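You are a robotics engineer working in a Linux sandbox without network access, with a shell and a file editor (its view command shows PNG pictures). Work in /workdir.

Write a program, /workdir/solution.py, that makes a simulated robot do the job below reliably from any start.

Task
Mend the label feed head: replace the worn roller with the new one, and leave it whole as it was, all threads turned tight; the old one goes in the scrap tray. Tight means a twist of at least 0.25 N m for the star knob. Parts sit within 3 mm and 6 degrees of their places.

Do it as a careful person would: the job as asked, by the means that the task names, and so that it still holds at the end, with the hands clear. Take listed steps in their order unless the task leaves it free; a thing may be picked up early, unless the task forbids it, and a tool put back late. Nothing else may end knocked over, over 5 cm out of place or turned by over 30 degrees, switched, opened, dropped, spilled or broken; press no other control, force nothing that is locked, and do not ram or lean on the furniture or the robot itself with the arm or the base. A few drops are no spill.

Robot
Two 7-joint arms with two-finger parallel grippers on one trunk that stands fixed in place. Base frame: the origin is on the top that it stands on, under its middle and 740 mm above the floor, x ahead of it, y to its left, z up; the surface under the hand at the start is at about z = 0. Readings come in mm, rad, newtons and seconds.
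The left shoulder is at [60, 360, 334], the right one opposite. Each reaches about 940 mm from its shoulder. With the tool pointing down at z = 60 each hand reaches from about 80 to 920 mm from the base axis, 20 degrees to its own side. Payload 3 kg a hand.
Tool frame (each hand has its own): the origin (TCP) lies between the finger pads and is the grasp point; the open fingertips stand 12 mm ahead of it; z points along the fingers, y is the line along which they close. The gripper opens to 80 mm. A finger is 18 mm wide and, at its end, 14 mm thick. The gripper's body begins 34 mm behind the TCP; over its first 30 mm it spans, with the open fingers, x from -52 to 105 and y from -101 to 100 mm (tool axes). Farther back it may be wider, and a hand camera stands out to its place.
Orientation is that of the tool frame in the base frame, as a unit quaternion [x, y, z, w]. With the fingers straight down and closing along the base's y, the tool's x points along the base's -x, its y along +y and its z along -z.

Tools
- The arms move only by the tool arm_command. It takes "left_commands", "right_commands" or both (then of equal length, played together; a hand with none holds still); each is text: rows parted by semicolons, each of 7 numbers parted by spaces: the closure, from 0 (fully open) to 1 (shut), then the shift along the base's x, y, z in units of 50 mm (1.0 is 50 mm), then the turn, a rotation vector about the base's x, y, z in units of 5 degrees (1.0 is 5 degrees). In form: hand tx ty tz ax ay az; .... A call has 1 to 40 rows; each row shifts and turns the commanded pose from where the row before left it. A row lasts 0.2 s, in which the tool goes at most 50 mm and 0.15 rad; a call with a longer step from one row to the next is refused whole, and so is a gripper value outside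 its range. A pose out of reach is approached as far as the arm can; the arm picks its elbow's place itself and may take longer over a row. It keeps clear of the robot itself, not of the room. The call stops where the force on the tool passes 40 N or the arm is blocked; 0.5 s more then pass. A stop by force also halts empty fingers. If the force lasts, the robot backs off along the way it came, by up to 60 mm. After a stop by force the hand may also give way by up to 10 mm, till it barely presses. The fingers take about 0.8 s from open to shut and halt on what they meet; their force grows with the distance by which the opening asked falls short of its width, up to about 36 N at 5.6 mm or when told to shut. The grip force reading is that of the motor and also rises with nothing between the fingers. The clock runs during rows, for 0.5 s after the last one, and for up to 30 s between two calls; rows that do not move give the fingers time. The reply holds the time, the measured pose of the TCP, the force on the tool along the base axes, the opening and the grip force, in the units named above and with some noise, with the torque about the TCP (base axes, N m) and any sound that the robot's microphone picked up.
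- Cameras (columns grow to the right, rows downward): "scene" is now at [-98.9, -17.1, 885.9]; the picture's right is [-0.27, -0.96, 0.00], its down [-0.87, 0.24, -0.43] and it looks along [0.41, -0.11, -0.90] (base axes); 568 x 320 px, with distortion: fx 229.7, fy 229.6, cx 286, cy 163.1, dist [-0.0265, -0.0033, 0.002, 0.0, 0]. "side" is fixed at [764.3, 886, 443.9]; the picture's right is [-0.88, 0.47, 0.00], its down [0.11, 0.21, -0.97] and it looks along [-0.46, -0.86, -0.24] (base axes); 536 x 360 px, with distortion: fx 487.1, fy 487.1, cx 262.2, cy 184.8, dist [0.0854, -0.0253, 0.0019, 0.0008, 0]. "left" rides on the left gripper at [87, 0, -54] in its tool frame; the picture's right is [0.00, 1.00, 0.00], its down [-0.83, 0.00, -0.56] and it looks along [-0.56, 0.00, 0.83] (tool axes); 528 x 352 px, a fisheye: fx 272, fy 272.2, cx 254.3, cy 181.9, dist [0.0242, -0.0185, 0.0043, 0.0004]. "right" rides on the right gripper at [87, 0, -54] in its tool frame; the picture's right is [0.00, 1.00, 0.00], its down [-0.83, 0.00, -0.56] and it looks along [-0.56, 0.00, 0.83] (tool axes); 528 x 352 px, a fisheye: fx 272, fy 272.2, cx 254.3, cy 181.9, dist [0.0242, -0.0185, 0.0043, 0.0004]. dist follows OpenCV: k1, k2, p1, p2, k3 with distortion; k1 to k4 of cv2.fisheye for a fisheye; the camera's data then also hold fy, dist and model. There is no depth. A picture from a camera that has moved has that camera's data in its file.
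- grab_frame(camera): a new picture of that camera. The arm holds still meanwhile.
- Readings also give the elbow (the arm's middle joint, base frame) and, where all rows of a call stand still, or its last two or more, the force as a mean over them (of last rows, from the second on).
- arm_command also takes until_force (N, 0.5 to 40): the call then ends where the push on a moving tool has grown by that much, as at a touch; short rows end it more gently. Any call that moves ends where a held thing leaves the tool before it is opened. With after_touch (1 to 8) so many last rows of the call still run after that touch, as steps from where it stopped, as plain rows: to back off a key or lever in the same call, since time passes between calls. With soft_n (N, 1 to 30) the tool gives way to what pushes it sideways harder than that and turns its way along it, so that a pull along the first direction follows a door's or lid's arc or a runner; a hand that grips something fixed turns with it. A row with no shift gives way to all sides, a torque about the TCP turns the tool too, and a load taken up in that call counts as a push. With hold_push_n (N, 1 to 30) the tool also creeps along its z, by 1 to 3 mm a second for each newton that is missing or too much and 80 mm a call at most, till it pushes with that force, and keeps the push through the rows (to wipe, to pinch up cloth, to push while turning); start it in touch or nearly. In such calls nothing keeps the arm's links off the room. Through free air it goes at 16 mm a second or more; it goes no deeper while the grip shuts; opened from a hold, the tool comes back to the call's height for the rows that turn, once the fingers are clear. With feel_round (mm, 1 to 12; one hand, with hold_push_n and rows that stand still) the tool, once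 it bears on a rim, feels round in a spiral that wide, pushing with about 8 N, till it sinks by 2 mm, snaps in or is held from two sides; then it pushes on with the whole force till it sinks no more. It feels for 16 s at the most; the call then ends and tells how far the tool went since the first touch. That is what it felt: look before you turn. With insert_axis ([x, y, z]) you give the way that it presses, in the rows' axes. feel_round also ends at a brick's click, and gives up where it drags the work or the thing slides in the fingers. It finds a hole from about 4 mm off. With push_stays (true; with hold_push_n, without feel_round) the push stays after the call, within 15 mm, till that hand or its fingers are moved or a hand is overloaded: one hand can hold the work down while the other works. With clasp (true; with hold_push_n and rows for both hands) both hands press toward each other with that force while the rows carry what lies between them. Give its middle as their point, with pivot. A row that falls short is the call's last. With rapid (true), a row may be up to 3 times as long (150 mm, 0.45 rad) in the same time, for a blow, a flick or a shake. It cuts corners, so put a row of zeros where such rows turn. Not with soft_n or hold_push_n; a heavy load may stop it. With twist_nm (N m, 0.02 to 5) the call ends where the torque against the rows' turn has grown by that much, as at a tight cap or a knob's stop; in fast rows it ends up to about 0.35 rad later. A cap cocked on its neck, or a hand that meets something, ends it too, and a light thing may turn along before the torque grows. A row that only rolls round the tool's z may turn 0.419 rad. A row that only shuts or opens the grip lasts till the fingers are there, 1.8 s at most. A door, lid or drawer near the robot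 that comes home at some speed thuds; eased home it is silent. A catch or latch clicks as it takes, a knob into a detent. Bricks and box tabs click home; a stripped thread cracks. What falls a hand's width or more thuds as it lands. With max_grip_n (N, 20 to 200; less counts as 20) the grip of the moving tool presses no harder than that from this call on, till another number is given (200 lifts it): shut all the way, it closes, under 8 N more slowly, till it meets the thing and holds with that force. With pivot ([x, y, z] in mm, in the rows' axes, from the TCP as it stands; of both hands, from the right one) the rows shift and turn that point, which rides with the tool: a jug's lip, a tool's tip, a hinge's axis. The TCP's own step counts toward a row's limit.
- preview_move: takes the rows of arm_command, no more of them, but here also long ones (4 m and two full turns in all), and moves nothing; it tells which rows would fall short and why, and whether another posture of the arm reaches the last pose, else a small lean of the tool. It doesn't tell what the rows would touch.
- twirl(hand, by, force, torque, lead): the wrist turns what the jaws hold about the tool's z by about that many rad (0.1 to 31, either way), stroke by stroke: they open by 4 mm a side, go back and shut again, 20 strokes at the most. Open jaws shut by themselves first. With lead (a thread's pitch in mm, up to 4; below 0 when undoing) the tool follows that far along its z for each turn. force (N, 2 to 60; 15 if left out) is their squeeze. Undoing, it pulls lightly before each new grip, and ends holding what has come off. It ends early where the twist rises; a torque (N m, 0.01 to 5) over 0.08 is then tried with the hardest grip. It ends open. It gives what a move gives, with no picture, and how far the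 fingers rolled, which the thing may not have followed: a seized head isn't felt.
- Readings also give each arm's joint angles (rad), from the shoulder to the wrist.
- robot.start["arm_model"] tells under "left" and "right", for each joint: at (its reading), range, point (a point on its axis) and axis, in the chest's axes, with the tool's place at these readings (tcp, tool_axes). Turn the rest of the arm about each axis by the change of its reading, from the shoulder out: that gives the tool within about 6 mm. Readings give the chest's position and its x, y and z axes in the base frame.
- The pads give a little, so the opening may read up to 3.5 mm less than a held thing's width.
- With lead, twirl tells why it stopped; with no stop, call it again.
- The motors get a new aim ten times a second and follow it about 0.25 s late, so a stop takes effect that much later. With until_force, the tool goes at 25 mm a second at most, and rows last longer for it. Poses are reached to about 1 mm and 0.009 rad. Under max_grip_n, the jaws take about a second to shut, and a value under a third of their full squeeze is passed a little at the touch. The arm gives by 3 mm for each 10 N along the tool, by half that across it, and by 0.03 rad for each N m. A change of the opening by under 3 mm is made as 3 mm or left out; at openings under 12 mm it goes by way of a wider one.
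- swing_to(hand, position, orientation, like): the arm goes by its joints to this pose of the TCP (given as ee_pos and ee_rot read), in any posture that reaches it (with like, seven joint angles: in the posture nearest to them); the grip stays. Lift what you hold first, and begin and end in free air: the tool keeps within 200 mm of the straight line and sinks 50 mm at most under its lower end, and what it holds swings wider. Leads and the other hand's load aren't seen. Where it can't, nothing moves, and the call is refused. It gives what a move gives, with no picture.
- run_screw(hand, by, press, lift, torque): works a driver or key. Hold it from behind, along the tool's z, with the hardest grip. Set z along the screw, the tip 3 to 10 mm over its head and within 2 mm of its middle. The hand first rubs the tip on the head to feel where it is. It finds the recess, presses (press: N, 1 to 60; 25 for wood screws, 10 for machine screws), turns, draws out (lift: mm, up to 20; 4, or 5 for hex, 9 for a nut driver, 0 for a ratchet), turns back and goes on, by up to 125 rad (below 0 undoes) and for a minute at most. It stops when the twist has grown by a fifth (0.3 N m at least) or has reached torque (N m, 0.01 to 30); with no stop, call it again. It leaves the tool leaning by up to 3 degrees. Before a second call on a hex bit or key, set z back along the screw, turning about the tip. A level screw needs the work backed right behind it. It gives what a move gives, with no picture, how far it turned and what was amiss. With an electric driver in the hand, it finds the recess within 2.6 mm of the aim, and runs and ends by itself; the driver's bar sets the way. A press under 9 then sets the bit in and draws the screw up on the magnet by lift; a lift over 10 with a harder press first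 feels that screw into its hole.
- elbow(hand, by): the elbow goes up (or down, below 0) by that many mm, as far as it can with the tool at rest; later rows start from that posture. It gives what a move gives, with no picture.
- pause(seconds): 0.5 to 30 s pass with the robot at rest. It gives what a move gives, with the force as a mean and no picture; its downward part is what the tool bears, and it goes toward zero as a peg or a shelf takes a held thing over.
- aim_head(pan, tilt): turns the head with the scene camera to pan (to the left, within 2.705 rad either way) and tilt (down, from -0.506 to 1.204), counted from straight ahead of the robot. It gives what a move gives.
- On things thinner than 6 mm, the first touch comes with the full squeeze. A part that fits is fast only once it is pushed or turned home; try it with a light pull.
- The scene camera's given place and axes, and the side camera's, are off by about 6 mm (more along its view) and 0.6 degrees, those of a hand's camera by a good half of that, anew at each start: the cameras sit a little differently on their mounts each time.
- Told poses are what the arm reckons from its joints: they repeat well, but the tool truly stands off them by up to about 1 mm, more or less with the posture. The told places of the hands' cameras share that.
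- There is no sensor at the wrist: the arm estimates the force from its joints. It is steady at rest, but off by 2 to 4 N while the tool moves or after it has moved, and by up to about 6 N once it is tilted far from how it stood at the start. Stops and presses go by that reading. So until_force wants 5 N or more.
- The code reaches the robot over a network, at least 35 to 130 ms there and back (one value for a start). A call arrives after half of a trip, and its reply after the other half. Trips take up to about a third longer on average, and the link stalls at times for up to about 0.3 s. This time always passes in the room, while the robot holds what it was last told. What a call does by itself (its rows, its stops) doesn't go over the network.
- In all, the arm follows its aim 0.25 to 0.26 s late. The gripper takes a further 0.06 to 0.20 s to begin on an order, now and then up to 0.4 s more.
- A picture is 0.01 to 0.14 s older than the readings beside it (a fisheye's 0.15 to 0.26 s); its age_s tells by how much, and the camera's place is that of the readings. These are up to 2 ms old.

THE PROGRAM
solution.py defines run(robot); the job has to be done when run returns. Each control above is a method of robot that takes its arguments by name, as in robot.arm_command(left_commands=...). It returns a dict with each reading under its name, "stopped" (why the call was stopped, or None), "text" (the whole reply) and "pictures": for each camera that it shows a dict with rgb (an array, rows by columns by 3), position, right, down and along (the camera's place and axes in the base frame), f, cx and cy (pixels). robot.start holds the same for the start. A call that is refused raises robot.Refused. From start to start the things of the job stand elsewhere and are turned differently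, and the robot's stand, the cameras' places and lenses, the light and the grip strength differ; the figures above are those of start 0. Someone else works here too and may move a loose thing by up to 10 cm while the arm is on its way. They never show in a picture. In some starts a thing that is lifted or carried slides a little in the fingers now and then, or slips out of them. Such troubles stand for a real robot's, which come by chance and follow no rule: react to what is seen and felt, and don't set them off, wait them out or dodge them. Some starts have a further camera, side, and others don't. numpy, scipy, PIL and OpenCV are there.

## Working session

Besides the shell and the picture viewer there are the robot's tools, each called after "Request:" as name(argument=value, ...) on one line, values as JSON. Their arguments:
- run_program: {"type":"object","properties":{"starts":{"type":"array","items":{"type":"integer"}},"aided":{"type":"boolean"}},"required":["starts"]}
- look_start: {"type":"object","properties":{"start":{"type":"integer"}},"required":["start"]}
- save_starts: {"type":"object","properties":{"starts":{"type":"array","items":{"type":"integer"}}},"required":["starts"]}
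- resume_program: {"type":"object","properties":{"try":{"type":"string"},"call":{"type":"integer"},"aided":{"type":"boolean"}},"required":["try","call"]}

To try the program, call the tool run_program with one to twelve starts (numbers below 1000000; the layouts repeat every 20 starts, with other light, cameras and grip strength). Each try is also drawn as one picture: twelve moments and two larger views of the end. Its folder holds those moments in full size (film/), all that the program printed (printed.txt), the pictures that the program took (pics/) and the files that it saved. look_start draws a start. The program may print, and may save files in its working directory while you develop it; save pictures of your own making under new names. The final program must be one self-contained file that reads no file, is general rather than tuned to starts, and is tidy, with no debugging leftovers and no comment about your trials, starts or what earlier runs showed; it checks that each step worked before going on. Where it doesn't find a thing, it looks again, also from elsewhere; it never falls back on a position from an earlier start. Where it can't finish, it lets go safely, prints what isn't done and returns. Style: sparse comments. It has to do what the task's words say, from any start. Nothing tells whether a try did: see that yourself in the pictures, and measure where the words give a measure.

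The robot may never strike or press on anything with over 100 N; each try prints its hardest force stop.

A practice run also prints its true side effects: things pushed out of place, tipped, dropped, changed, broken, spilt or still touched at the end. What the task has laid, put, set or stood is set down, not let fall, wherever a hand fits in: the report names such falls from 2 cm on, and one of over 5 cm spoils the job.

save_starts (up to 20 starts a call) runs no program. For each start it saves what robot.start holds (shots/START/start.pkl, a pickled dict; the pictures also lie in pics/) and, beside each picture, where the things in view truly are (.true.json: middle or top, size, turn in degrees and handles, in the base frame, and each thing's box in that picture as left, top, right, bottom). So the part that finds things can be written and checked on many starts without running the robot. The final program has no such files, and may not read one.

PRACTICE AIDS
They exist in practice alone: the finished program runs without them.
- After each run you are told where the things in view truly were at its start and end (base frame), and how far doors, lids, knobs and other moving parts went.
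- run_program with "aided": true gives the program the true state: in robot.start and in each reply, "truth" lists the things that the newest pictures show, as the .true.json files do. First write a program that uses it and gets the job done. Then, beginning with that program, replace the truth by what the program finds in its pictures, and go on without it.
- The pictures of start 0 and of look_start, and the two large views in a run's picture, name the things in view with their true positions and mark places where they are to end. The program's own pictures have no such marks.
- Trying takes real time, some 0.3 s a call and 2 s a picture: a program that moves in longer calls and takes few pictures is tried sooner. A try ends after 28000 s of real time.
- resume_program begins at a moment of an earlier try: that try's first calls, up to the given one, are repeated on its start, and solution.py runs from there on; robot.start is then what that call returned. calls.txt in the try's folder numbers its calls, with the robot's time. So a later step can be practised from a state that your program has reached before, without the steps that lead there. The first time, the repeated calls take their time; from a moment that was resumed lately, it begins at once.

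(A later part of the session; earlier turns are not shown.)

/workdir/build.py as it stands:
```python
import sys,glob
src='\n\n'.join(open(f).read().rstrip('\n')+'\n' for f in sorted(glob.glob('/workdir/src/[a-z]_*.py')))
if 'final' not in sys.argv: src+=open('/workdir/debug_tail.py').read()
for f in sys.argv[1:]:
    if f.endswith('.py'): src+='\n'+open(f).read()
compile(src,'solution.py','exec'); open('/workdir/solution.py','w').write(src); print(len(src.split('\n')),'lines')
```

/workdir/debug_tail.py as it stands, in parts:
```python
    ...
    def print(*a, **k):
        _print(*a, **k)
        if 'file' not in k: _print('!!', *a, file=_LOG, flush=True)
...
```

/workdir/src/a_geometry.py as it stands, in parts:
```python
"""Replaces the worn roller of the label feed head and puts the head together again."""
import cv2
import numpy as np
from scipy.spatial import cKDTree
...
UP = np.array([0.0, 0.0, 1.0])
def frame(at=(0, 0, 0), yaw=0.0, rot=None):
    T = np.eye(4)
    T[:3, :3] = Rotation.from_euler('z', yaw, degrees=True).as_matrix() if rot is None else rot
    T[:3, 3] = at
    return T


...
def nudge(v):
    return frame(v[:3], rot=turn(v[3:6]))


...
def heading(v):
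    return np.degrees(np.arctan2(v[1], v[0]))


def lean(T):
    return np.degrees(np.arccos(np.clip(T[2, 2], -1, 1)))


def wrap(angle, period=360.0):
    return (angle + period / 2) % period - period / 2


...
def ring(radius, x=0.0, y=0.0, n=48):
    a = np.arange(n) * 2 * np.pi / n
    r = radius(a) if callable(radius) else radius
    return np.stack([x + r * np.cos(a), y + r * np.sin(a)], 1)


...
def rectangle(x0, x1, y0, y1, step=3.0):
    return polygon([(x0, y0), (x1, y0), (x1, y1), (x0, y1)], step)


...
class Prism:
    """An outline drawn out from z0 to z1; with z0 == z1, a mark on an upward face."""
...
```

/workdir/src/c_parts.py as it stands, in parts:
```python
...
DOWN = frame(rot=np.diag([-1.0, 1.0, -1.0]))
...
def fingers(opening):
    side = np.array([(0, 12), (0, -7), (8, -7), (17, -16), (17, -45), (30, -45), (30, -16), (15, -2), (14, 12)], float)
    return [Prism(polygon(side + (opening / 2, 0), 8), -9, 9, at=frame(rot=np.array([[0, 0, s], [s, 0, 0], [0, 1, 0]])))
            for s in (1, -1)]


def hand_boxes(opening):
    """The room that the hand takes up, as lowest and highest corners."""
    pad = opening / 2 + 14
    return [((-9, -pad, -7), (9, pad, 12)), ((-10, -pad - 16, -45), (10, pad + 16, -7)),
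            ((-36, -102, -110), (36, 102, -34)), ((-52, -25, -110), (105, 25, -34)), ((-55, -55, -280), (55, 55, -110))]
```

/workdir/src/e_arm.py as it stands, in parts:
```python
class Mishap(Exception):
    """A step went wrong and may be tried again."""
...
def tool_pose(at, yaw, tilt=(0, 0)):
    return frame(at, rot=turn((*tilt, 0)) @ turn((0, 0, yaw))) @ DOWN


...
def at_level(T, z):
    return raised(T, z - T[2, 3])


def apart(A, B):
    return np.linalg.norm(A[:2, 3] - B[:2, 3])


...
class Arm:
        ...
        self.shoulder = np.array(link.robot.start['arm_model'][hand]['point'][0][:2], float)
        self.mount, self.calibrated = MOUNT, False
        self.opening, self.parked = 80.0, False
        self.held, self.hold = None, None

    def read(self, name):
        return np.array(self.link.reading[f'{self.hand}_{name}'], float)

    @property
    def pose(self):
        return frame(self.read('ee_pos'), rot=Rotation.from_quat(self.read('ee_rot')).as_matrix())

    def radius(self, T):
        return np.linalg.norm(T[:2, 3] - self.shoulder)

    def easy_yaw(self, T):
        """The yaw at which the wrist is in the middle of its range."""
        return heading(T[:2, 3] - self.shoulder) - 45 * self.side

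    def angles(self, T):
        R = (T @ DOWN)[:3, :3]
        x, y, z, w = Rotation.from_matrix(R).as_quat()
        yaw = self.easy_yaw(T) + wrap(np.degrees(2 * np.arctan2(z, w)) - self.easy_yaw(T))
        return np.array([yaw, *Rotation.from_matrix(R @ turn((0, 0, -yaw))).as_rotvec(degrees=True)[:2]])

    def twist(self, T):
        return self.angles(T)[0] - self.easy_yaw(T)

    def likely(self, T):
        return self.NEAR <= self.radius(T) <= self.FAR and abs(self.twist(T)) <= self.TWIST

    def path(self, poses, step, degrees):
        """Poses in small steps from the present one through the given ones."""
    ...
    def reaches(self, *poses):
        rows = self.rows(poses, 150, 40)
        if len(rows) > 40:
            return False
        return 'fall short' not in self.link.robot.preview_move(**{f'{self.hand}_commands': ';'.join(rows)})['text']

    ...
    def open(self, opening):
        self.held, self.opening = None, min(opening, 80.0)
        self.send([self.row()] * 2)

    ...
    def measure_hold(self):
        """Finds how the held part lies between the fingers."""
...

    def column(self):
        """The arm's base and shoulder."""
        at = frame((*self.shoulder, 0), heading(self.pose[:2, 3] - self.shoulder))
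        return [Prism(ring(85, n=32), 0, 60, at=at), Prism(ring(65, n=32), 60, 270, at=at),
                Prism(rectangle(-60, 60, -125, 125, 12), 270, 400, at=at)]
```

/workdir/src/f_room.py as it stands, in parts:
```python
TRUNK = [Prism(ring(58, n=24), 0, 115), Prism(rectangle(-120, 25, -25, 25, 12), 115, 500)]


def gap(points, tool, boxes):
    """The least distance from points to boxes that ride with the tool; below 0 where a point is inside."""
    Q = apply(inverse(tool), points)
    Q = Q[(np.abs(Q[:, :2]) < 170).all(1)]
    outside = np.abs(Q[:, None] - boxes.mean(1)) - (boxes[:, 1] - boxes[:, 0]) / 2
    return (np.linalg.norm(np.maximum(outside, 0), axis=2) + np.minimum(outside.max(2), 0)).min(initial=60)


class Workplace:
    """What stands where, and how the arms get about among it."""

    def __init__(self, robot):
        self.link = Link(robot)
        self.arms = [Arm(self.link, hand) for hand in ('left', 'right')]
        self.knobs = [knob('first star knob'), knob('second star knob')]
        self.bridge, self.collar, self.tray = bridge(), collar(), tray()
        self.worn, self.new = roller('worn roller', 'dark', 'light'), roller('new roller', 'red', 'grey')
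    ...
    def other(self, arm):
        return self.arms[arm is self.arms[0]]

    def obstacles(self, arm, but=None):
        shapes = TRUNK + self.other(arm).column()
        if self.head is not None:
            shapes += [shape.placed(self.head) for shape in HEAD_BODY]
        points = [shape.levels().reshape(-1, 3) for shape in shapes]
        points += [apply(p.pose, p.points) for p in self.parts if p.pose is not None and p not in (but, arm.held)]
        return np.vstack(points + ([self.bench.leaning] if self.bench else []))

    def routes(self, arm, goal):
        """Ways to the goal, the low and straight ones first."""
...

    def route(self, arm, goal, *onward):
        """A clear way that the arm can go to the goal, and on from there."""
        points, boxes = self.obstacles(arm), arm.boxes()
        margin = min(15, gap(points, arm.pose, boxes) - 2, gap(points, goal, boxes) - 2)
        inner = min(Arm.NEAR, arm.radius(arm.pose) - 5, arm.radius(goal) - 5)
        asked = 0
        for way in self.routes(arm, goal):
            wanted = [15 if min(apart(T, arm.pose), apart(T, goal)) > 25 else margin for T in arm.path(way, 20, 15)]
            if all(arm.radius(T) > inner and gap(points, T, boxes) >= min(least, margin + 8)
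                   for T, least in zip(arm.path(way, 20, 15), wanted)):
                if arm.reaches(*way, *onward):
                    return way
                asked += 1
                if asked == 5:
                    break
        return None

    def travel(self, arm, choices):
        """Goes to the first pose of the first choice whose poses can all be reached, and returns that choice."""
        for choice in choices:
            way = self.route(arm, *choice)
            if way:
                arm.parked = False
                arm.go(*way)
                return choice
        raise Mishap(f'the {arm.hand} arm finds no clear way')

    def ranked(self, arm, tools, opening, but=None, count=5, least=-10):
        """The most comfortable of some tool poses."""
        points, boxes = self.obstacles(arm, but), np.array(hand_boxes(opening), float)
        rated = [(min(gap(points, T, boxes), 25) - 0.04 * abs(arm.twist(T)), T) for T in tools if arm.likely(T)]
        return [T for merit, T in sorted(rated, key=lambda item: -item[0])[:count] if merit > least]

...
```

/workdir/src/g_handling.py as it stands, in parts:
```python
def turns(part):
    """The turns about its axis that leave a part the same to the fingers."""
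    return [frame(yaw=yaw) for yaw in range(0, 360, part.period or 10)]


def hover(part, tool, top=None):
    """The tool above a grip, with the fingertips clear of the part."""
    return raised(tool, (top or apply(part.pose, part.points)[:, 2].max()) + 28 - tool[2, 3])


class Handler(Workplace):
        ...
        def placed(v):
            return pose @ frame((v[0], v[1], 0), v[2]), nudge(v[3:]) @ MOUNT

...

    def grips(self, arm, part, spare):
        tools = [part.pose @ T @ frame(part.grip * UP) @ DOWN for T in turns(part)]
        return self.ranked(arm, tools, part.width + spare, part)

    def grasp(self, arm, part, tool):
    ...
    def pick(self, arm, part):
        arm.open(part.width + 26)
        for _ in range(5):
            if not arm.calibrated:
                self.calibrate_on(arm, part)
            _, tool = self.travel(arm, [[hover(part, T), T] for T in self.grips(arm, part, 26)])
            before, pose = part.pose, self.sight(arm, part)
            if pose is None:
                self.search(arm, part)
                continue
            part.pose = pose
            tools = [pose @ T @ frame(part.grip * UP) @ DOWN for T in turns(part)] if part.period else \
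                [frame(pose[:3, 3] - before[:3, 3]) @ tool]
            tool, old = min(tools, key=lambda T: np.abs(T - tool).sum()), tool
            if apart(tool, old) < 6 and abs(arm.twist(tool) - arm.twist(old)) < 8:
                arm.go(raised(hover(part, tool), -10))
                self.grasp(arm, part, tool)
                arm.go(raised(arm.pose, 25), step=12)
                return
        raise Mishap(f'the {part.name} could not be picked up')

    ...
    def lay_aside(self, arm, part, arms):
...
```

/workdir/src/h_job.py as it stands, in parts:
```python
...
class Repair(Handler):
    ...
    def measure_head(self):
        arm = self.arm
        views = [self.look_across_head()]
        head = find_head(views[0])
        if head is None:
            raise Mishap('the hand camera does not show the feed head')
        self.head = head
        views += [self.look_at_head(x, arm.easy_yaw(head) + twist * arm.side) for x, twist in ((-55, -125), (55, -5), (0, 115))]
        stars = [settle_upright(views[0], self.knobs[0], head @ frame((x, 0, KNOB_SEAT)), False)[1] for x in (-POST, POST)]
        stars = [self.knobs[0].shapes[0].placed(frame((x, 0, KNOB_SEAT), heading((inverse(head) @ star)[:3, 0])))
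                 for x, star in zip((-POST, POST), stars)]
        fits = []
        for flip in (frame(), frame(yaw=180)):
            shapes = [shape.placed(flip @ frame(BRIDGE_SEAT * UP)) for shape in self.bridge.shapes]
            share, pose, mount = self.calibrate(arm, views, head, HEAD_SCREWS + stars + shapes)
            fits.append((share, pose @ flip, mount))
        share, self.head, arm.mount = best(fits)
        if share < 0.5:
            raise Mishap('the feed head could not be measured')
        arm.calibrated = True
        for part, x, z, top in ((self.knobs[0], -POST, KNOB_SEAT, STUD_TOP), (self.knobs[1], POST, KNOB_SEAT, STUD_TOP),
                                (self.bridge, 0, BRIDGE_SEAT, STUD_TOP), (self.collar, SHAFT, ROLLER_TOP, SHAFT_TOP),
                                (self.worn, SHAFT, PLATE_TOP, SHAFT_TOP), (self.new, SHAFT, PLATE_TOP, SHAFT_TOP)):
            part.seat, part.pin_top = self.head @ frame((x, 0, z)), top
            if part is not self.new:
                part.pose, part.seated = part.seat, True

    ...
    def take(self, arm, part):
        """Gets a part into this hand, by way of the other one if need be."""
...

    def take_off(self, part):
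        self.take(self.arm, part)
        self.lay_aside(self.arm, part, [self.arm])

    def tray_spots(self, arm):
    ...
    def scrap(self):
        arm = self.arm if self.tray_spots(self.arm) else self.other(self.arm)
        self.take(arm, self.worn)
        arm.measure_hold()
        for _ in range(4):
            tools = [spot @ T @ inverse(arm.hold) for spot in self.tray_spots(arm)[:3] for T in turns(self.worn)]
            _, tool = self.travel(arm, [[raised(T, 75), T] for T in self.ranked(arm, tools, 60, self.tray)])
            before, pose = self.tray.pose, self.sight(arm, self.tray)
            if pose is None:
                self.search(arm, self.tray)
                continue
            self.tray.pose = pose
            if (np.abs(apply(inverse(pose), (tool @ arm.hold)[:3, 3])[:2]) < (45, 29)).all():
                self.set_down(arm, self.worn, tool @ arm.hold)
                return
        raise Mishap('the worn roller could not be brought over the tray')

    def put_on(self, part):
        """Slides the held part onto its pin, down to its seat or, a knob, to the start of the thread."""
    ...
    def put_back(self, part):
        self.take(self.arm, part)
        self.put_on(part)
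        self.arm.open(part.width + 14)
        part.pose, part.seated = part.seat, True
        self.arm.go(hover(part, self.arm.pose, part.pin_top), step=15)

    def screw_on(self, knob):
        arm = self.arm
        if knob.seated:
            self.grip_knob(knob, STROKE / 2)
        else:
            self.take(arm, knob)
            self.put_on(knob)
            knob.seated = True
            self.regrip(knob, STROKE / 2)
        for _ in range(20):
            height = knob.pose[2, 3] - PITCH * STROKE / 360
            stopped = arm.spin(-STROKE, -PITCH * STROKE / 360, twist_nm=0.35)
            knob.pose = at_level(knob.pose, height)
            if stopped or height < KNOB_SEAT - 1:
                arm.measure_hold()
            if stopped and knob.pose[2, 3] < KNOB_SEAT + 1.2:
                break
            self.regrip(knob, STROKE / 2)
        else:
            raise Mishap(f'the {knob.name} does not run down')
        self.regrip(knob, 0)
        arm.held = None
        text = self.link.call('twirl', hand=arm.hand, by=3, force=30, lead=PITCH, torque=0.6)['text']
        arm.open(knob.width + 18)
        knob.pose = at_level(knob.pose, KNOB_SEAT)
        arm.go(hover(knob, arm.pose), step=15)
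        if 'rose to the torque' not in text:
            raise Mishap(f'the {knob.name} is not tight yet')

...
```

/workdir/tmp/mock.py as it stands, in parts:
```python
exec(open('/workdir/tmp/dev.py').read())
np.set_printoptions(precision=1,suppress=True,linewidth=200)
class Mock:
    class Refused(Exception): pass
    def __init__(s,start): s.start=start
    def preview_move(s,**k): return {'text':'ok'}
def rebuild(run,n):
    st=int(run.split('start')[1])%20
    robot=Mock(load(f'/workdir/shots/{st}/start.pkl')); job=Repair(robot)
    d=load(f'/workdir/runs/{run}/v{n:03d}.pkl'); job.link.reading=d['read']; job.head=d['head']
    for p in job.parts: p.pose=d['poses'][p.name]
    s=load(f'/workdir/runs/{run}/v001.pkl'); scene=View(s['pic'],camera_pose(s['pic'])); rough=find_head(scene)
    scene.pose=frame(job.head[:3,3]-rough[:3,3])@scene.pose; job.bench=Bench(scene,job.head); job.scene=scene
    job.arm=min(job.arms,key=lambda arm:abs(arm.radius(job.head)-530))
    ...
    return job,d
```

```bash
cd /workdir && python - <<'E'
def sub(p,a,b):
    s=open(p).read(); assert s.count(a)==1,(p,a,s.count(a)); open(p,'w').write(s.replace(a,b))
A='src/e_arm.py'
sub(A,'''    def column(self):
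        """The arm's base and shoulder."""
        at = frame((*self.shoulder, 0), heading(self.pose[:2, 3] - self.shoulder))
        return [Prism(ring(85, n=32), 0, 60, at=at), Prism(ring(65, n=32), 60, 270, at=at),
                Prism(rectangle(-60, 60, -125, 125, 12), 270, 400, at=at)]
''','''    def awkward(self):
        """Whether the held part lies too far off its usual place in the fingers."""
        off = DOWN @ self.hold @ frame(self.held.grip * UP)
        return lean(off) > 5 or np.linalg.norm(off[:3, 3]) > 7
''')
R='src/f_room.py'
sub(R,"TRUNK = [Prism(ring(58, n=24), 0, 115), Prism(rectangle(-120, 25, -25, 25, 12), 115, 500)]",
"""TRUNK = [Prism(ring(58, n=24), 0, 115), Prism(rectangle(-120, 25, -25, 25, 12), 115, 500)]
ARM_BASE = [Prism(ring(85, n=32), 0, 40), Prism(ring(68, n=32), 40, 140), Prism(ring(56, n=24), 140, 390)]""")
sub(R,"shapes = TRUNK + self.other(arm).column()","shapes = TRUNK + [shape.placed(frame((*self.other(arm).shoulder, 0))) for shape in ARM_BASE]")
s=open(R).read()
a=s.index("    def route(self"); b=s.index("    def travel(self")
s=s[:a]+'''    def route(self, arm, goal, *onward):
        """A clear way that the arm can go to the goal, and on from there."""
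        if not arm.reaches(at_level(goal, max(goal[2, 3], 200)), goal, *onward, last=True):
            return None
        points, boxes = self.obstacles(arm), arm.boxes()
        ends = [(T[:3, 3], gap(points, T, boxes) - 2) for T in (arm.pose, goal)]
        inner = min(Arm.NEAR, arm.radius(arm.pose) - 5, arm.radius(goal) - 5)

        def clear(T, room):
            room = min(room, *(least + 0.01 * room * np.linalg.norm(T[:3, 3] - end) for end, least in ends))
            return arm.radius(T) > inner and gap(points, T, boxes) >= room

        ways = (way for room in (15, 4) for way in self.routes(arm, goal) if all(clear(T, room) for T in arm.path(way, 20, 15)))
        return next((way for way in islice(ways, 8) if arm.reaches(*way, *onward)), None)

'''+s[b:]
s=s.replace('''        if not arm.reaches(at_level(goal, max(goal[2, 3], 200)), goal, *onward, last=True):
            return None
''','')
open(R,'w').write(s)
sub('src/a_geometry.py','import cv2\n','from itertools import islice\n\nimport cv2\n')
sub(R,'''        rated = [(min(gap(points, T, boxes), 25) - 0.04 * abs(arm.twist(T)), T) for T in tools if arm.likely(T)]
''','''        tools = [T for T in tools if arm.likely(T) and lowest(T, boxes) > -0.5]
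        rated = [(min(gap(points, T, boxes), 25) - 0.04 * abs(arm.twist(T)), T) for T in tools]
''')
sub(R,'''class Workplace:''','''def lowest(tool, boxes):
    """The height of the lowest corner of boxes that ride with the tool."""
    return tool[2, 3] + (boxes * tool[2, :3]).min(1).sum(1).min()


class Workplace:''')
H='src/g_handling.py'
sub(H,'''    def grips(self, arm, part, spare):
        tools = [part.pose @ T @ frame(part.grip * UP) @ DOWN for T in turns(part)]
        return self.ranked(arm, tools, part.width + spare, part)
''','''    def grips(self, arm, part, spare, slants=(0,)):
        """Tool poses for taking a part, the least slanting first."""
        for slant in slants:
            leans = [nudge((0, 0, part.grip + 0.1 * slant, 0, way * slant, 0)) for way in ((1, -1) if slant else (1,))]
            tools = [part.pose @ T @ L @ DOWN for T in turns(part) for L in leans]
            yield from self.ranked(arm, tools, part.width + spare, part, count=3)
''')
sub(H,'''self.travel(arm, [[hover(part, T), T] for T in self.grips(arm, part, 26)])''','''self.travel(arm, ([hover(part, T), T] for T in self.grips(arm, part, 26, (0, 15, 30))))''')
sub(H,'''            tools = [pose @ T @ frame(part.grip * UP) @ DOWN for T in turns(part)] if part.period else \\
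                [frame(pose[:3, 3] - before[:3, 3]) @ tool]
            tool, old = min(tools, key=lambda T: np.abs(T - tool).sum()), tool
            if apart(tool, old) < 6 and abs(arm.twist(tool) - arm.twist(old)) < 8:
''','''            turned = wrap(heading(pose[:3, 0]) - heading(before[:3, 0]), part.period) if part.period else 0
            if apart(pose, before) < 6 and abs(turned) < 8:
                tool = frame(pose[:3, 3], turned) @ frame(-before[:3, 3]) @ tool
''')
J='src/h_job.py'
sub(J,'''        self.take(self.arm, part)
        self.put_on(part)
''','''        self.put_on(part)
''')
sub(J,'''            self.take(arm, knob)
            self.put_on(knob)
''','''            self.put_on(knob)
''')
sub(J,'''        arm = self.arm
        arm.measure_hold()
        tools = [part.seat''','''        arm = self.arm
        self.take_well(arm, part)
        tools = [part.seat''')
sub(J,'''        self.take(arm, self.worn)
        arm.measure_hold()
''','''        self.take_well(arm, self.worn)
''')
sub(J,'''    def take_off(self, part):''','''    def take_well(self, arm, part):
        for _ in range(4):
            self.take(arm, part)
            arm.measure_hold()
            if not arm.awkward():
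                return
            self.lay_aside(arm, part, [arm])
        raise Mishap(f'the {part.name} does not lie well in the fingers')

    def take_off(self, part):''')
E
cat > tmp/r1.py <<'E'
exec(open('/workdir/tmp/mock.py').read())
job,d=rebuild('012_start2',9); arm=job.arm; arm.opening=49; k=job.knobs[1]
tool=tool_pose(k.pose[:3,3]+k.grip*UP,arm.easy_yaw(k.seat)-120); goal=hover(k,tool)
print([T[:3,3] for T in job.route(arm,goal,tool)])
for r in ('012_start7','012_start18'):
    job,d=rebuild(r,22); arm=job.arm; part=job.new; arm.opening=66; print(part.pose[:3,3],d['read']['left_joint angles'])
    pts=job.obstacles(arm,part)
    for T in job.grips(arm,part,26,(0,15,30)):
        w=job.route(arm,hover(part,T),T)
        print(arm.angles(T),gap(pts,T,np.array(hand_boxes(66),float)),w and [x[:3,3] for x in w])
E
time python tmp/r1.py
```

```text
[array([239.6,  20. , 156.6]), array([ 247.4, -129.1,  156.6]), array([ 255.2, -278.1,  156.6]), array([ 255.2, -278.1,  156.6])]
[205.4 274.6   0. ] [-0.258, -0.602, -0.454, 2.414, -0.262, 1.292, -0.567]
[140.   0.   0.] 27.19499599548927 [array([ 349.9, -225.5,  165. ]), array([277.6,  24.5, 165. ]), array([205.4, 274.6, 165. ]), array([205.4, 274.6,  84. ])]
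[150.   0.   0.] 44.214754426969535 [array([ 349.9, -225.5,  165. ]), array([277.6,  24.5, 165. ]), array([205.4, 274.6, 165. ]), array([205.4, 274.6,  84. ])]
[160.   0.   0.] 41.76168347234609 [array([ 349.9, -225.5,  165. ]), array([277.6,  24.5, 165. ]), array([205.4, 274.6, 165. ]), array([205.4, 274.6,  84. ])]
[140.    9.6  11.5] 24.70852997213433 [array([ 349.9, -225.5,  165. ]), array([277.6,  24.5, 165. ]), array([205.4, 274.6, 165. ]), array([205.4, 274.6,  84. ])]
[150.    7.5  13. ] 32.45148175330085 [array([ 349.9, -225.5,  165. ]), array([277.6,  24.5, 165. ]), array([205.4, 274.6, 165. ]), array([205.4, 274.6,  84. ])]
[160.    5.1  14.1] 31.550213431191196 [array([ 349.9, -225.5,  165. ]), array([277.6,  24.5, 165. ]), array([205.4, 274.6, 165. ]), array([205.4, 274.6,  84. ])]
[200.  -10.3  28.2] 20.630744492093022 [array([ 349.9, -225.5,  165. ]), array([277.6,  24.5, 165. ]), array([205.4, 274.6, 165. ]), array([205.4, 274.6,  84. ])]
[ 20.  -10.3  28.2] 20.630744492093022 [array([ 349.9, -225.5,  165. ]), array([277.6,  24.5, 165. ]), array([205.4, 274.6, 165. ]), array([205.4, 274.6,  84. ])]
[160.   10.3  28.2] 17.67731251783605 [array([ 349.9, -225.5,  165. ]), array([277.6,  24.5, 165. ]), array([205.4, 274.6, 165. ]), array([205.4, 274.6,  84. ])]
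[ 50.4 233.4   0. ] [-0.325, -0.586, -0.4, 2.416, -0.227, 1.281, -0.599]
[90.  0.  0.] 6.6175760814123805 [array([ 296.1, -155.6,  165. ]), array([173.3,  38.9, 165. ]), array([ 50.4, 233.4,  84. ])]
[80.  0.  0.] 6.375720966805147 [array([ 296.1, -155.6,  165. ]), array([173.3,  38.9, 165. ]), array([ 50.4, 233.4,  84. ])]
[110.   0.   0.] 4.061571079865317 [array([ 296.1, -155.6,  165. ]), array([173.3,  38.9, 165. ]), array([ 50.4, 233.4,  84. ])]
[90. 15. -0.] 17.33520139126694 [array([ 296.1, -155.6,  165. ]), array([173.3,  38.9, 165. ]), array([ 50.4, 233.4, 165. ]), array([ 50.4, 233.4,  84. ])]
[80.  14.8 -2.6] 17.09541079617665 [array([ 296.1, -155.6,  165. ]), array([173.3,  38.9, 165. ]), array([ 50.4, 233.4, 165. ]), array([ 50.4, 233.4,  84. ])]
[100.   14.8   2.6] 14.80431651058901 [array([ 296.1, -155.6,  165. ]), array([173.3,  38.9, 165. ]), array([ 50.4, 233.4, 165. ]), array([ 50.4, 233.4,  84. ])]
[80.  29.5 -5.2] 22.03694339056236 [array([ 296.1, -155.6,  165. ]), array([291.6, 113.7, 165. ]), array([ 50.4, 233.4, 165. ]), array([ 50.4, 233.4,  84. ])]
[90. 30. -0.] 20.792996133656757 [array([ 296.1, -155.6,  340. ]), array([224. ,  70.9, 340. ]), array([ 50.4, 233.4, 340. ]), array([ 50.4, 233.4,  84. ])]
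[110.   28.2  10.3] 17.957791568359585 [array([ 296.1, -155.6,  165. ]), array([173.3,  38.9, 165. ]), array([ 50.4, 233.4, 165. ]), array([ 50.4, 233.4,  84. ])]
real	0m16.177s
user	0m15.955s
sys	0m0.200s
```

```bash
cd /workdir && python - <<'E'
def sub(p,a,b):
    s=open(p).read(); assert s.count(a)==1,(p,a,s.count(a)); open(p,'w').write(s.replace(a,b))
R='src/f_room.py'
sub(R,"ARM_BASE = [Prism(ring(85, n=32), 0, 40), Prism(ring(68, n=32), 40, 140), Prism(ring(56, n=24), 140, 390)]",
"""ARM_BASE = [Prism(ring(85, n=32), 0, 40), Prism(ring(68, n=32), 40, 140), Prism(ring(56, n=24), 140, 280),
            Prism(ring(50, n=32) * (1, 2.1), 290, 380)]""")
sub(R,"shape.placed(frame((*self.other(arm).shoulder, 0))) for shape in ARM_BASE]","shape.placed(self.other(arm).base) for shape in ARM_BASE]")
sub('src/e_arm.py','''    def radius(self, T):''','''    @property
    def base(self):
        return frame((*self.shoulder, 0), -self.side * np.degrees(self.read('joint angles')[0]))

    def radius(self, T):''')
sub('src/c_parts.py',"((-55, -55, -280), (55, 55, -110))","((-46, -46, -280), (46, 46, -110))")
E
time python tmp/r1.py | cut -c1-150; python build.py
```

```text
[array([239.6,  20. , 156.6]), array([ 247.4, -129.1,  156.6]), array([ 255.2, -278.1,  156.6]), array([ 255.2, -278.1,  156.6])]
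[205.4 274.6   0. ] [-0.258, -0.602, -0.454, 2.414, -0.262, 1.292, -0.567]
[140.   0.   0.] 27.19499599548927 [array([ 349.9, -225.5,  165. ]), array([277.6,  24.5, 165. ]), array([205.4, 274.6, 165. ]), array([205.4, 274.6, 
[150.   0.   0.] 41.40424717783905 [array([ 349.9, -225.5,  165. ]), array([277.6,  24.5, 165. ]), array([205.4, 274.6, 165. ]), array([205.4, 274.6, 
[160.   0.   0.] 41.76168347234609 [array([ 349.9, -225.5,  165. ]), array([277.6,  24.5, 165. ]), array([205.4, 274.6, 165. ]), array([205.4, 274.6, 
[140.    9.6  11.5] 24.70852997213433 [array([ 349.9, -225.5,  165. ]), array([277.6,  24.5, 165. ]), array([205.4, 274.6, 165. ]), array([205.4, 274.
[150.    7.5  13. ] 32.45148175330085 [array([ 349.9, -225.5,  165. ]), array([277.6,  24.5, 165. ]), array([205.4, 274.6, 165. ]), array([205.4, 274.
[160.    5.1  14.1] 31.550213431191196 [array([ 349.9, -225.5,  165. ]), array([277.6,  24.5, 165. ]), array([205.4, 274.6, 165. ]), array([205.4, 274
[200.  -10.3  28.2] 20.630744492093022 [array([ 349.9, -225.5,  165. ]), array([277.6,  24.5, 165. ]), array([205.4, 274.6, 165. ]), array([205.4, 274
[ 20.  -10.3  28.2] 20.630744492093022 [array([ 349.9, -225.5,  165. ]), array([277.6,  24.5, 165. ]), array([205.4, 274.6, 165. ]), array([205.4, 274
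[160.   10.3  28.2] 17.67731251783605 [array([ 349.9, -225.5,  165. ]), array([277.6,  24.5, 165. ]), array([205.4, 274.6, 165. ]), array([205.4, 274.
[ 50.4 233.4   0. ] [-0.325, -0.586, -0.4, 2.416, -0.227, 1.281, -0.599]
[90. 15. -0.] 17.489669952950255 [array([ 296.1, -155.6,  165. ]), array([173.3,  38.9, 165. ]), array([ 50.4, 233.4,  84. ])]
[80.  14.8 -2.6] 17.34930664159885 [array([ 296.1, -155.6,  165. ]), array([173.3,  38.9, 165. ]), array([ 50.4, 233.4,  84. ])]
[100.   14.8   2.6] 14.245504485727547 [array([ 296.1, -155.6,  165. ]), array([173.3,  38.9, 165. ]), array([ 50.4, 233.4,  84. ])]
[90. 30. -0.] 28.905551065165454 [array([ 296.1, -155.6,  165. ]), array([291.6, 113.7, 165. ]), array([ 50.4, 233.4, 165. ]), array([ 50.4, 233.4,  8
[100.   29.5   5.2] 24.283186424600295 [array([ 296.1, -155.6,  165. ]), array([224. ,  70.9, 165. ]), array([ 50.4, 233.4, 165. ]), array([ 50.4, 233
[80.  29.5 -5.2] 28.796596256067126 [array([ 296.1, -155.6,  165. ]), array([291.6, 113.7, 165. ]), array([ 50.4, 233.4, 165. ]), array([ 50.4, 233.4,
1217 lines
real	0m14.690s
user	0m14.477s
sys	0m0.241s
```

Request:
run_program(starts=[27,38,22,30,32,34,29,33,31,25,23,39], aided=true)

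```text
start 27: the program ran to its end; ended at 730 s after 395 calls; force stops 2, the hardest at 40 N; side effects: none; picture: runs/013_start27/film.png
truly, at the start (base frame, mm): drive roller middle [305.0, 70.0, 63.0], turned -90.0 degrees; new roller middle [213.0, 274.0, 28.0], turned 16.0 degrees; brass collar middle [305.0, 33.0, 91.0], turned -90.0 degrees; blue bridge middle [305.0, 50.0, 102.0], turned -90.0 degrees; star knob middle [305.0, 128.0, 117.0], turned -90.0 degrees; star knob middle [305.0, -28.0, 117.0], turned -90.0 degrees; worn roller middle [305.0, 33.0, 57.0], turned -90.0 degrees; scrap tray top [350.0, -220.0, 4.0], turned -90.0 degrees; leaflet middle [552.0, -77.0, 133.0], turned -92.0 degrees; parts rest middle [420.0, 320.0, 8.0], turned -90.0 degrees
truly, at the end (base frame, mm): drive roller middle [305.0, 70.0, 63.0], turned -90.0 degrees; new roller middle [305.0, 33.0, 57.0], turned -13.0 degrees; blue bridge middle [305.0, 50.0, 102.0], turned -90.0 degrees; star knob middle [305.0, 128.0, 117.0], turned 109.0 degrees; star knob middle [305.0, -28.0, 117.0], turned 118.0 degrees; worn roller middle [348.0, -237.0, 32.0], turned -173.0 degrees; scrap tray top [350.0, -220.0, 4.0], turned -90.0 degrees
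The feed head is mended.
robot time 730.4 real 996 pictures 45

start 38: the program ran to its end; ended at 656 s after 768 calls; force stops 0; side effects: none; picture: runs/013_start38/film.png
truly, at the start (base frame, mm): drive roller middle [255.0, 120.0, 63.0], turned -90.0 degrees; new roller middle [56.0, 233.0, 28.0], turned -44.0 degrees; brass collar middle [255.0, 83.0, 91.0], turned -90.0 degrees; blue bridge middle [255.0, 100.0, 102.0], turned -90.0 degrees; star knob middle [255.0, 178.0, 117.0], turned -90.0 degrees; star knob middle [255.0, 22.0, 117.0], turned -90.0 degrees; worn roller middle [255.0, 83.0, 57.0], turned -90.0 degrees; scrap tray top [300.0, -170.0, 4.0], turned -90.0 degrees; leaflet middle [593.0, 89.0, 133.0], turned -89.0 degrees; parts rest middle [370.0, 370.0, 8.0], turned -90.0 degrees
truly, at the end (base frame, mm): drive roller middle [255.0, 120.0, 63.0], turned -90.0 degrees; new roller middle [56.0, 233.0, 28.0], turned -44.0 degrees; brass collar middle [419.0, 101.0, 6.0], turned 177.0 degrees; blue bridge middle [461.0, -441.0, 4.0], turned -120.0 degrees; star knob middle [480.0, -238.0, 12.0], turned 30.0 degrees; star knob middle [400.0, -340.0, 12.0], turned 150.0 degrees; worn roller middle [297.0, -155.0, 32.0], turned -112.0 degrees; scrap tray top [300.0, -170.0, 4.0], turned -90.0 degrees
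Trying again: the right arm finds no clear way.
Trying again: the right arm finds no clear way.
Trying again: the right arm finds no clear way.
Trying again: the right arm finds no clear way.
Trying again: the right arm finds no clear way.
Trying again: the right arm finds no clear way.
Stopped, as it went wrong too often. Not done: put on the new roller; put on the collar; put on the bridge; tighten the first star knob; tighten the second star knob; check the head.
robot time 656.5 real 1603 pictures 22

start 22: the program ran to its end; ended at 1036 s after 565 calls; force stops 1, the hardest at 40 N; side effects: none; picture: runs/013_start22/film.png
truly, at the start (base frame, mm): drive roller middle [255.0, -180.0, 63.0], turned -90.0 degrees; new roller middle [83.0, -100.0, 28.0], turned 92.0 degrees; brass collar middle [255.0, -217.0, 91.0], turned -90.0 degrees; blue bridge middle [255.0, -200.0, 102.0], turned -90.0 degrees; star knob middle [255.0, -122.0, 117.0], turned -90.0 degrees; star knob middle [255.0, -278.0, 117.0], turned -90.0 degrees; worn roller middle [255.0, -217.0, 57.0], turned -90.0 degrees; scrap tray top [300.0, -470.0, 4.0], turned -90.0 degrees; leaflet middle [554.0, -216.0, 133.0], turned -82.0 degrees; scrap tray middle [300.0, -470.0, 19.0], turned -90.0 degrees; parts rest middle [370.0, 70.0, 8.0], turned -90.0 degrees
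truly, at the end (base frame, mm): drive roller middle [255.0, -180.0, 63.0], turned -90.0 degrees; new roller middle [297.0, 27.0, 20.0], turned -113.0 degrees; brass collar middle [142.0, 60.0, 6.0], turned -169.0 degrees; blue bridge middle [500.0, 180.0, 4.0], turned -90.0 degrees; star knob middle [181.0, 1.0, 12.0], turned 150.0 degrees; star knob middle [260.0, 61.0, 12.0], turned 31.0 degrees; worn roller middle [323.0, -491.0, 32.0], turned 9.0 degrees; scrap tray top [300.0, -469.0, 4.0], turned -90.0 degrees; scrap tray middle [300.0, -469.0, 19.0], turned -90.0 degrees
Trying again: the new roller slipped out of the fingers.
Trying again: the new roller could not be picked up.
Trying again: the new roller could not be picked up.
Trying again: the new roller could not be picked up.
Trying again: the new roller could not be picked up.
Trying again: the new roller could not be picked up.
Stopped, as it went wrong too often. Not done: put on the new roller; put on the collar; put on the bridge; tighten the first star knob; tighten the second star knob; check the head.
robot time 1036.3 real 1364 pictures 131

start 30: the program ran to its end; ended at 798 s after 502 calls; force stops 0; side effects: none; picture: runs/013_start30/film.png
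truly, at the start (base frame, mm): drive roller middle [255.0, 120.0, 63.0], turned -90.0 degrees; new roller middle [112.0, 202.0, 28.0], turned 79.0 degrees; brass collar middle [255.0, 83.0, 91.0], turned -90.0 degrees; blue bridge middle [255.0, 100.0, 102.0], turned -90.0 degrees; star knob middle [255.0, 178.0, 117.0], turned -90.0 degrees; star knob middle [255.0, 22.0, 117.0], turned -90.0 degrees; worn roller middle [255.0, 83.0, 57.0], turned -90.0 degrees; scrap tray top [300.0, -170.0, 4.0], turned -90.0 degrees; leaflet middle [553.0, 219.0, 133.0], turned -85.0 degrees; parts rest middle [370.0, 370.0, 8.0], turned -90.0 degrees
truly, at the end (base frame, mm): drive roller middle [255.0, 120.0, 63.0], turned -90.0 degrees; new roller middle [255.0, 84.0, 57.0], turned -141.0 degrees; blue bridge middle [255.0, 100.0, 102.0], turned -90.0 degrees; star knob middle [255.0, 178.0, 117.0], turned 115.0 degrees; star knob middle [255.0, 22.0, 117.0], turned 118.0 degrees; worn roller middle [294.0, -149.0, 32.0], turned -114.0 degrees; scrap tray top [300.0, -170.0, 4.0], turned -90.0 degrees
Trying again: the second star knob slipped out of the fingers.
The feed head is mended.
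robot time 797.9 real 1251 pictures 46

start 32: the program ran to its end; ended at 711 s after 395 calls; force stops 0; side effects: none; picture: runs/013_start32/film.png
truly, at the start (base frame, mm): drive roller middle [305.0, 70.0, 63.0], turned -90.0 degrees; new roller middle [157.0, 209.0, 28.0], turned 46.0 degrees; blue bridge middle [305.0, 50.0, 102.0], turned -90.0 degrees; star knob middle [305.0, 128.0, 117.0], turned -90.0 degrees; star knob middle [305.0, -28.0, 117.0], turned -90.0 degrees; worn roller middle [305.0, 33.0, 57.0], turned -90.0 degrees; scrap tray top [350.0, -220.0, 4.0], turned -90.0 degrees; parts rest middle [420.0, 320.0, 8.0], turned -90.0 degrees; leaflet middle [631.0, -18.0, 133.0], turned -91.0 degrees
truly, at the end (base frame, mm): drive roller middle [305.0, 70.0, 63.0], turned -90.0 degrees; new roller middle [305.0, 33.0, 57.0], turned 47.0 degrees; blue bridge middle [305.0, 50.0, 102.0], turned -90.0 degrees; star knob middle [305.0, 128.0, 117.0], turned 118.0 degrees; star knob middle [305.0, -28.0, 117.0], turned 113.0 degrees; worn roller middle [346.0, -223.0, 32.0], turned -131.0 degrees; scrap tray top [350.0, -220.0, 4.0], turned -90.0 degrees
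The feed head is mended.
robot time 710.8 real 955 pictures 40

start 34: the program ran to its end; ended at 720 s after 392 calls; force stops 0; side effects: none; picture: runs/013_start34/film.png
truly, at the start (base frame, mm): drive roller middle [255.0, 120.0, 63.0], turned -90.0 degrees; new roller middle [164.0, 81.0, 28.0], turned 147.0 degrees; brass collar middle [255.0, 83.0, 91.0], turned -90.0 degrees; blue bridge middle [255.0, 100.0, 102.0], turned -90.0 degrees; star knob middle [255.0, 178.0, 117.0], turned -90.0 degrees; star knob middle [255.0, 22.0, 117.0], turned -90.0 degrees; worn roller middle [255.0, 83.0, 57.0], turned -90.0 degrees; scrap tray top [300.0, -170.0, 4.0], turned -90.0 degrees; leaflet middle [561.0, 127.0, 133.0], turned -81.0 degrees; parts rest middle [370.0, 370.0, 8.0], turned -90.0 degrees
truly, at the end (base frame, mm): drive roller middle [255.0, 120.0, 63.0], turned -90.0 degrees; new roller middle [255.0, 83.0, 57.0], turned -123.0 degrees; brass collar middle [255.0, 83.0, 91.0], turned -92.0 degrees; blue bridge middle [255.0, 100.0, 102.0], turned -90.0 degrees; star knob middle [255.0, 178.0, 117.0], turned 117.0 degrees; star knob middle [255.0, 22.0, 117.0], turned 117.0 degrees; worn roller middle [319.0, -174.0, 32.0], turned -121.0 degrees; scrap tray top [300.0, -170.0, 4.0], turned -90.0 degrees
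The feed head is mended.
robot time 719.9 real 990 pictures 44

start 29: the program ran to its end; ended at 811 s after 559 calls; force stops 0; side effects: none; picture: runs/013_start29/film.png
truly, at the start (base frame, mm): drive roller middle [255.0, 120.0, 63.0], turned -90.0 degrees; new roller middle [405.0, 200.0, 28.0], turned 91.0 degrees; brass collar middle [255.0, 83.0, 91.0], turned -90.0 degrees; blue bridge middle [255.0, 100.0, 102.0], turned -90.0 degrees; star knob middle [255.0, 178.0, 117.0], turned -90.0 degrees; star knob middle [255.0, 22.0, 117.0], turned -90.0 degrees; worn roller middle [255.0, 83.0, 57.0], turned -90.0 degrees; scrap tray top [300.0, -170.0, 4.0], turned -90.0 degrees; leaflet middle [561.0, 98.0, 133.0], turned -93.0 degrees; parts rest middle [370.0, 370.0, 8.0], turned -90.0 degrees; narrow label roll middle [620.0, -470.0, 25.0], turned -90.0 degrees; scrap tray middle [300.0, -170.0, 19.0], turned -90.0 degrees
truly, at the end (base frame, mm): drive roller middle [255.0, 120.0, 63.0], turned -90.0 degrees; new roller middle [255.0, 83.0, 57.0], turned -170.0 degrees; brass collar middle [255.0, 83.0, 91.0], turned -70.0 degrees; blue bridge middle [255.0, 100.0, 102.0], turned -90.0 degrees; star knob middle [255.0, 178.0, 117.0], turned 118.0 degrees; star knob middle [255.0, 22.0, 117.0], turned 111.0 degrees; worn roller middle [297.0, -173.0, 32.0], turned -117.0 degrees; scrap tray top [300.0, -170.0, 4.0], turned -90.0 degrees
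The feed head is mended.
robot time 811.0 real 1308 pictures 49

start 33: the program ran to its end; ended at 736 s after 393 calls; force stops 0; side effects: none; picture: runs/013_start33/film.png
truly, at the start (base frame, mm): drive roller middle [255.0, 120.0, 63.0], turned -90.0 degrees; new roller middle [150.0, 161.0, 28.0], turned -85.0 degrees; brass collar middle [255.0, 83.0, 91.0], turned -90.0 degrees; blue bridge middle [255.0, 100.0, 102.0], turned -90.0 degrees; star knob middle [255.0, 178.0, 117.0], turned -90.0 degrees; star knob middle [255.0, 22.0, 117.0], turned -90.0 degrees; worn roller middle [255.0, 83.0, 57.0], turned -90.0 degrees; scrap tray top [300.0, -170.0, 4.0], turned -90.0 degrees; leaflet middle [521.0, -31.0, 133.0], turned -100.0 degrees; parts rest middle [370.0, 370.0, 8.0], turned -90.0 degrees
truly, at the end (base frame, mm): drive roller middle [255.0, 120.0, 63.0], turned -90.0 degrees; new roller middle [255.0, 83.0, 57.0], turned 175.0 degrees; brass collar middle [255.0, 83.0, 91.0], turned -81.0 degrees; blue bridge middle [255.0, 100.0, 102.0], turned -90.0 degrees; star knob middle [255.0, 178.0, 117.0], turned 110.0 degrees; star knob middle [255.0, 22.0, 117.0], turned 177.0 degrees; worn roller middle [297.0, -175.0, 32.0], turned 177.0 degrees; scrap tray top [301.0, -170.0, 4.0], turned -90.0 degrees
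Trying again: the second star knob slipped out of the fingers.
The feed head is mended.
robot time 736.3 real 1002 pictures 44

start 31: the program ran to its end; ended at 519 s after 489 calls; force stops 0; side effects: none; picture: runs/013_start31/film.png
truly, at the start (base frame, mm): drive roller middle [255.0, -180.0, 63.0], turned -90.0 degrees; new roller middle [104.0, -73.0, 28.0], turned 104.0 degrees; brass collar middle [255.0, -217.0, 91.0], turned -90.0 degrees; blue bridge middle [255.0, -200.0, 102.0], turned -90.0 degrees; star knob middle [255.0, -122.0, 117.0], turned -90.0 degrees; star knob middle [255.0, -278.0, 117.0], turned -90.0 degrees; worn roller middle [255.0, -217.0, 57.0], turned -90.0 degrees; scrap tray top [300.0, -470.0, 4.0], turned -90.0 degrees; scrap tray middle [300.0, -470.0, 19.0], turned -90.0 degrees; leaflet middle [565.0, -212.0, 133.0], turned -97.0 degrees; parts rest middle [370.0, 70.0, 8.0], turned -90.0 degrees
truly, at the end (base frame, mm): drive roller middle [255.0, -180.0, 63.0], turned -90.0 degrees; new roller middle [120.0, -159.0, 28.0], turned -122.0 degrees; brass collar middle [440.0, 59.0, 6.0], turned -48.0 degrees; blue bridge middle [260.0, 79.0, 4.0], turned -90.0 degrees; star knob middle [180.0, 1.0, 12.0], turned 150.0 degrees; star knob middle [400.0, -80.0, 12.0], turned -149.0 degrees; worn roller middle [325.0, -490.0, 32.0], turned 39.0 degrees; scrap tray top [300.0, -470.0, 4.0], turned -90.0 degrees; scrap tray middle [300.0, -470.0, 19.0], turned -90.0 degrees
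Trying again: the left arm finds no clear way.
Trying again: the left arm finds no clear way.
Trying again: the left arm finds no clear way.
Trying again: the left arm finds no clear way.
Trying again: the left arm finds no clear way.
Trying again: the left arm finds no clear way.
Stopped, as it went wrong too often. Not done: put on the new roller; put on the collar; put on the bridge; tighten the first star knob; tighten the second star knob; check the head.
robot time 519.2 real 1077 pictures 45

start 25: the program ran to its end; ended at 775 s after 437 calls; force stops 0; side effects: none; picture: runs/013_start25/film.png
truly, at the start (base frame, mm): drive roller middle [305.0, -180.0, 63.0], turned -90.0 degrees; new roller middle [177.0, 28.0, 28.0], turned -85.0 degrees; brass collar middle [305.0, -217.0, 91.0], turned -90.0 degrees; blue bridge middle [305.0, -200.0, 102.0], turned -90.0 degrees; star knob middle [305.0, -122.0, 117.0], turned -90.0 degrees; star knob middle [305.0, -278.0, 117.0], turned -90.0 degrees; worn roller middle [305.0, -217.0, 57.0], turned -90.0 degrees; scrap tray top [350.0, -470.0, 4.0], turned -90.0 degrees; leaflet middle [640.0, -165.0, 133.0], turned -91.0 degrees; parts rest middle [420.0, 70.0, 8.0], turned -90.0 degrees; scrap tray middle [350.0, -470.0, 19.0], turned -90.0 degrees
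truly, at the end (base frame, mm): drive roller middle [305.0, -180.0, 63.0], turned -90.0 degrees; new roller middle [305.0, -217.0, 57.0], turned -98.0 degrees; brass collar middle [305.0, -217.0, 91.0], turned -99.0 degrees; blue bridge middle [305.0, -201.0, 102.0], turned -90.0 degrees; star knob middle [305.0, -122.0, 117.0], turned 114.0 degrees; star knob middle [305.0, -278.0, 117.0], turned 109.0 degrees; worn roller middle [356.0, -485.0, 32.0], turned -10.0 degrees; scrap tray top [350.0, -470.0, 4.0], turned -90.0 degrees; scrap tray middle [350.0, -470.0, 19.0], turned -90.0 degrees
The feed head is mended.
robot time 774.5 real 1092 pictures 48

start 23: the program ran to its end; ended at 765 s after 430 calls; force stops 0; side effects: none; picture: runs/013_start23/film.png
truly, at the start (base frame, mm): drive roller middle [255.0, -130.0, 63.0], turned -90.0 degrees; new roller middle [217.0, 48.0, 28.0], turned -165.0 degrees; blue bridge middle [255.0, -150.0, 102.0], turned -90.0 degrees; star knob middle [255.0, -72.0, 117.0], turned -90.0 degrees; star knob middle [255.0, -228.0, 117.0], turned -90.0 degrees; worn roller middle [255.0, -167.0, 57.0], turned -90.0 degrees; scrap tray top [300.0, -420.0, 4.0], turned -90.0 degrees; leaflet middle [582.0, -150.0, 133.0], turned -98.0 degrees; parts rest middle [370.0, 120.0, 8.0], turned -90.0 degrees; scrap tray middle [300.0, -420.0, 19.0], turned -90.0 degrees
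truly, at the end (base frame, mm): drive roller middle [255.0, -130.0, 63.0], turned -90.0 degrees; new roller middle [255.0, -166.0, 57.0], turned -165.0 degrees; blue bridge middle [255.0, -150.0, 102.0], turned -90.0 degrees; star knob middle [255.0, -72.0, 117.0], turned 118.0 degrees; star knob middle [255.0, -228.0, 117.0], turned 116.0 degrees; worn roller middle [324.0, -443.0, 32.0], turned 50.0 degrees; scrap tray top [300.0, -420.0, 4.0], turned -90.0 degrees; scrap tray middle [300.0, -420.0, 19.0], turned -90.0 degrees
Trying again: the left arm finds no clear way.
The feed head is mended.
robot time 764.7 real 1020 pictures 49

start 39: the program ran to its end; ended at 734 s after 391 calls; force stops 1, the hardest at 48 N; side effects: none; picture: runs/013_start39/film.png
truly, at the start (base frame, mm): drive roller middle [255.0, 120.0, 63.0], turned -90.0 degrees; new roller middle [342.0, 176.0, 28.0], turned -137.0 degrees; blue bridge middle [255.0, 100.0, 102.0], turned -90.0 degrees; star knob middle [255.0, 178.0, 117.0], turned -90.0 degrees; star knob middle [255.0, 22.0, 117.0], turned -90.0 degrees; worn roller middle [255.0, 83.0, 57.0], turned -90.0 degrees; scrap tray top [300.0, -170.0, 4.0], turned -90.0 degrees; leaflet middle [580.0, 14.0, 133.0], turned -99.0 degrees; parts rest middle [370.0, 370.0, 8.0], turned -90.0 degrees; scrap tray middle [300.0, -170.0, 19.0], turned -90.0 degrees
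truly, at the end (base frame, mm): drive roller middle [255.0, 120.0, 63.0], turned -90.0 degrees; new roller middle [255.0, 83.0, 57.0], turned 153.0 degrees; blue bridge middle [255.0, 100.0, 102.0], turned -90.0 degrees; star knob middle [255.0, 178.0, 117.0], turned 114.0 degrees; star knob middle [255.0, 22.0, 117.0], turned 112.0 degrees; worn roller middle [296.0, -178.0, 32.0], turned -116.0 degrees; scrap tray top [299.0, -170.0, 4.0], turned -90.0 degrees
The feed head is mended.
robot time 733.9 real 962 pictures 41
```

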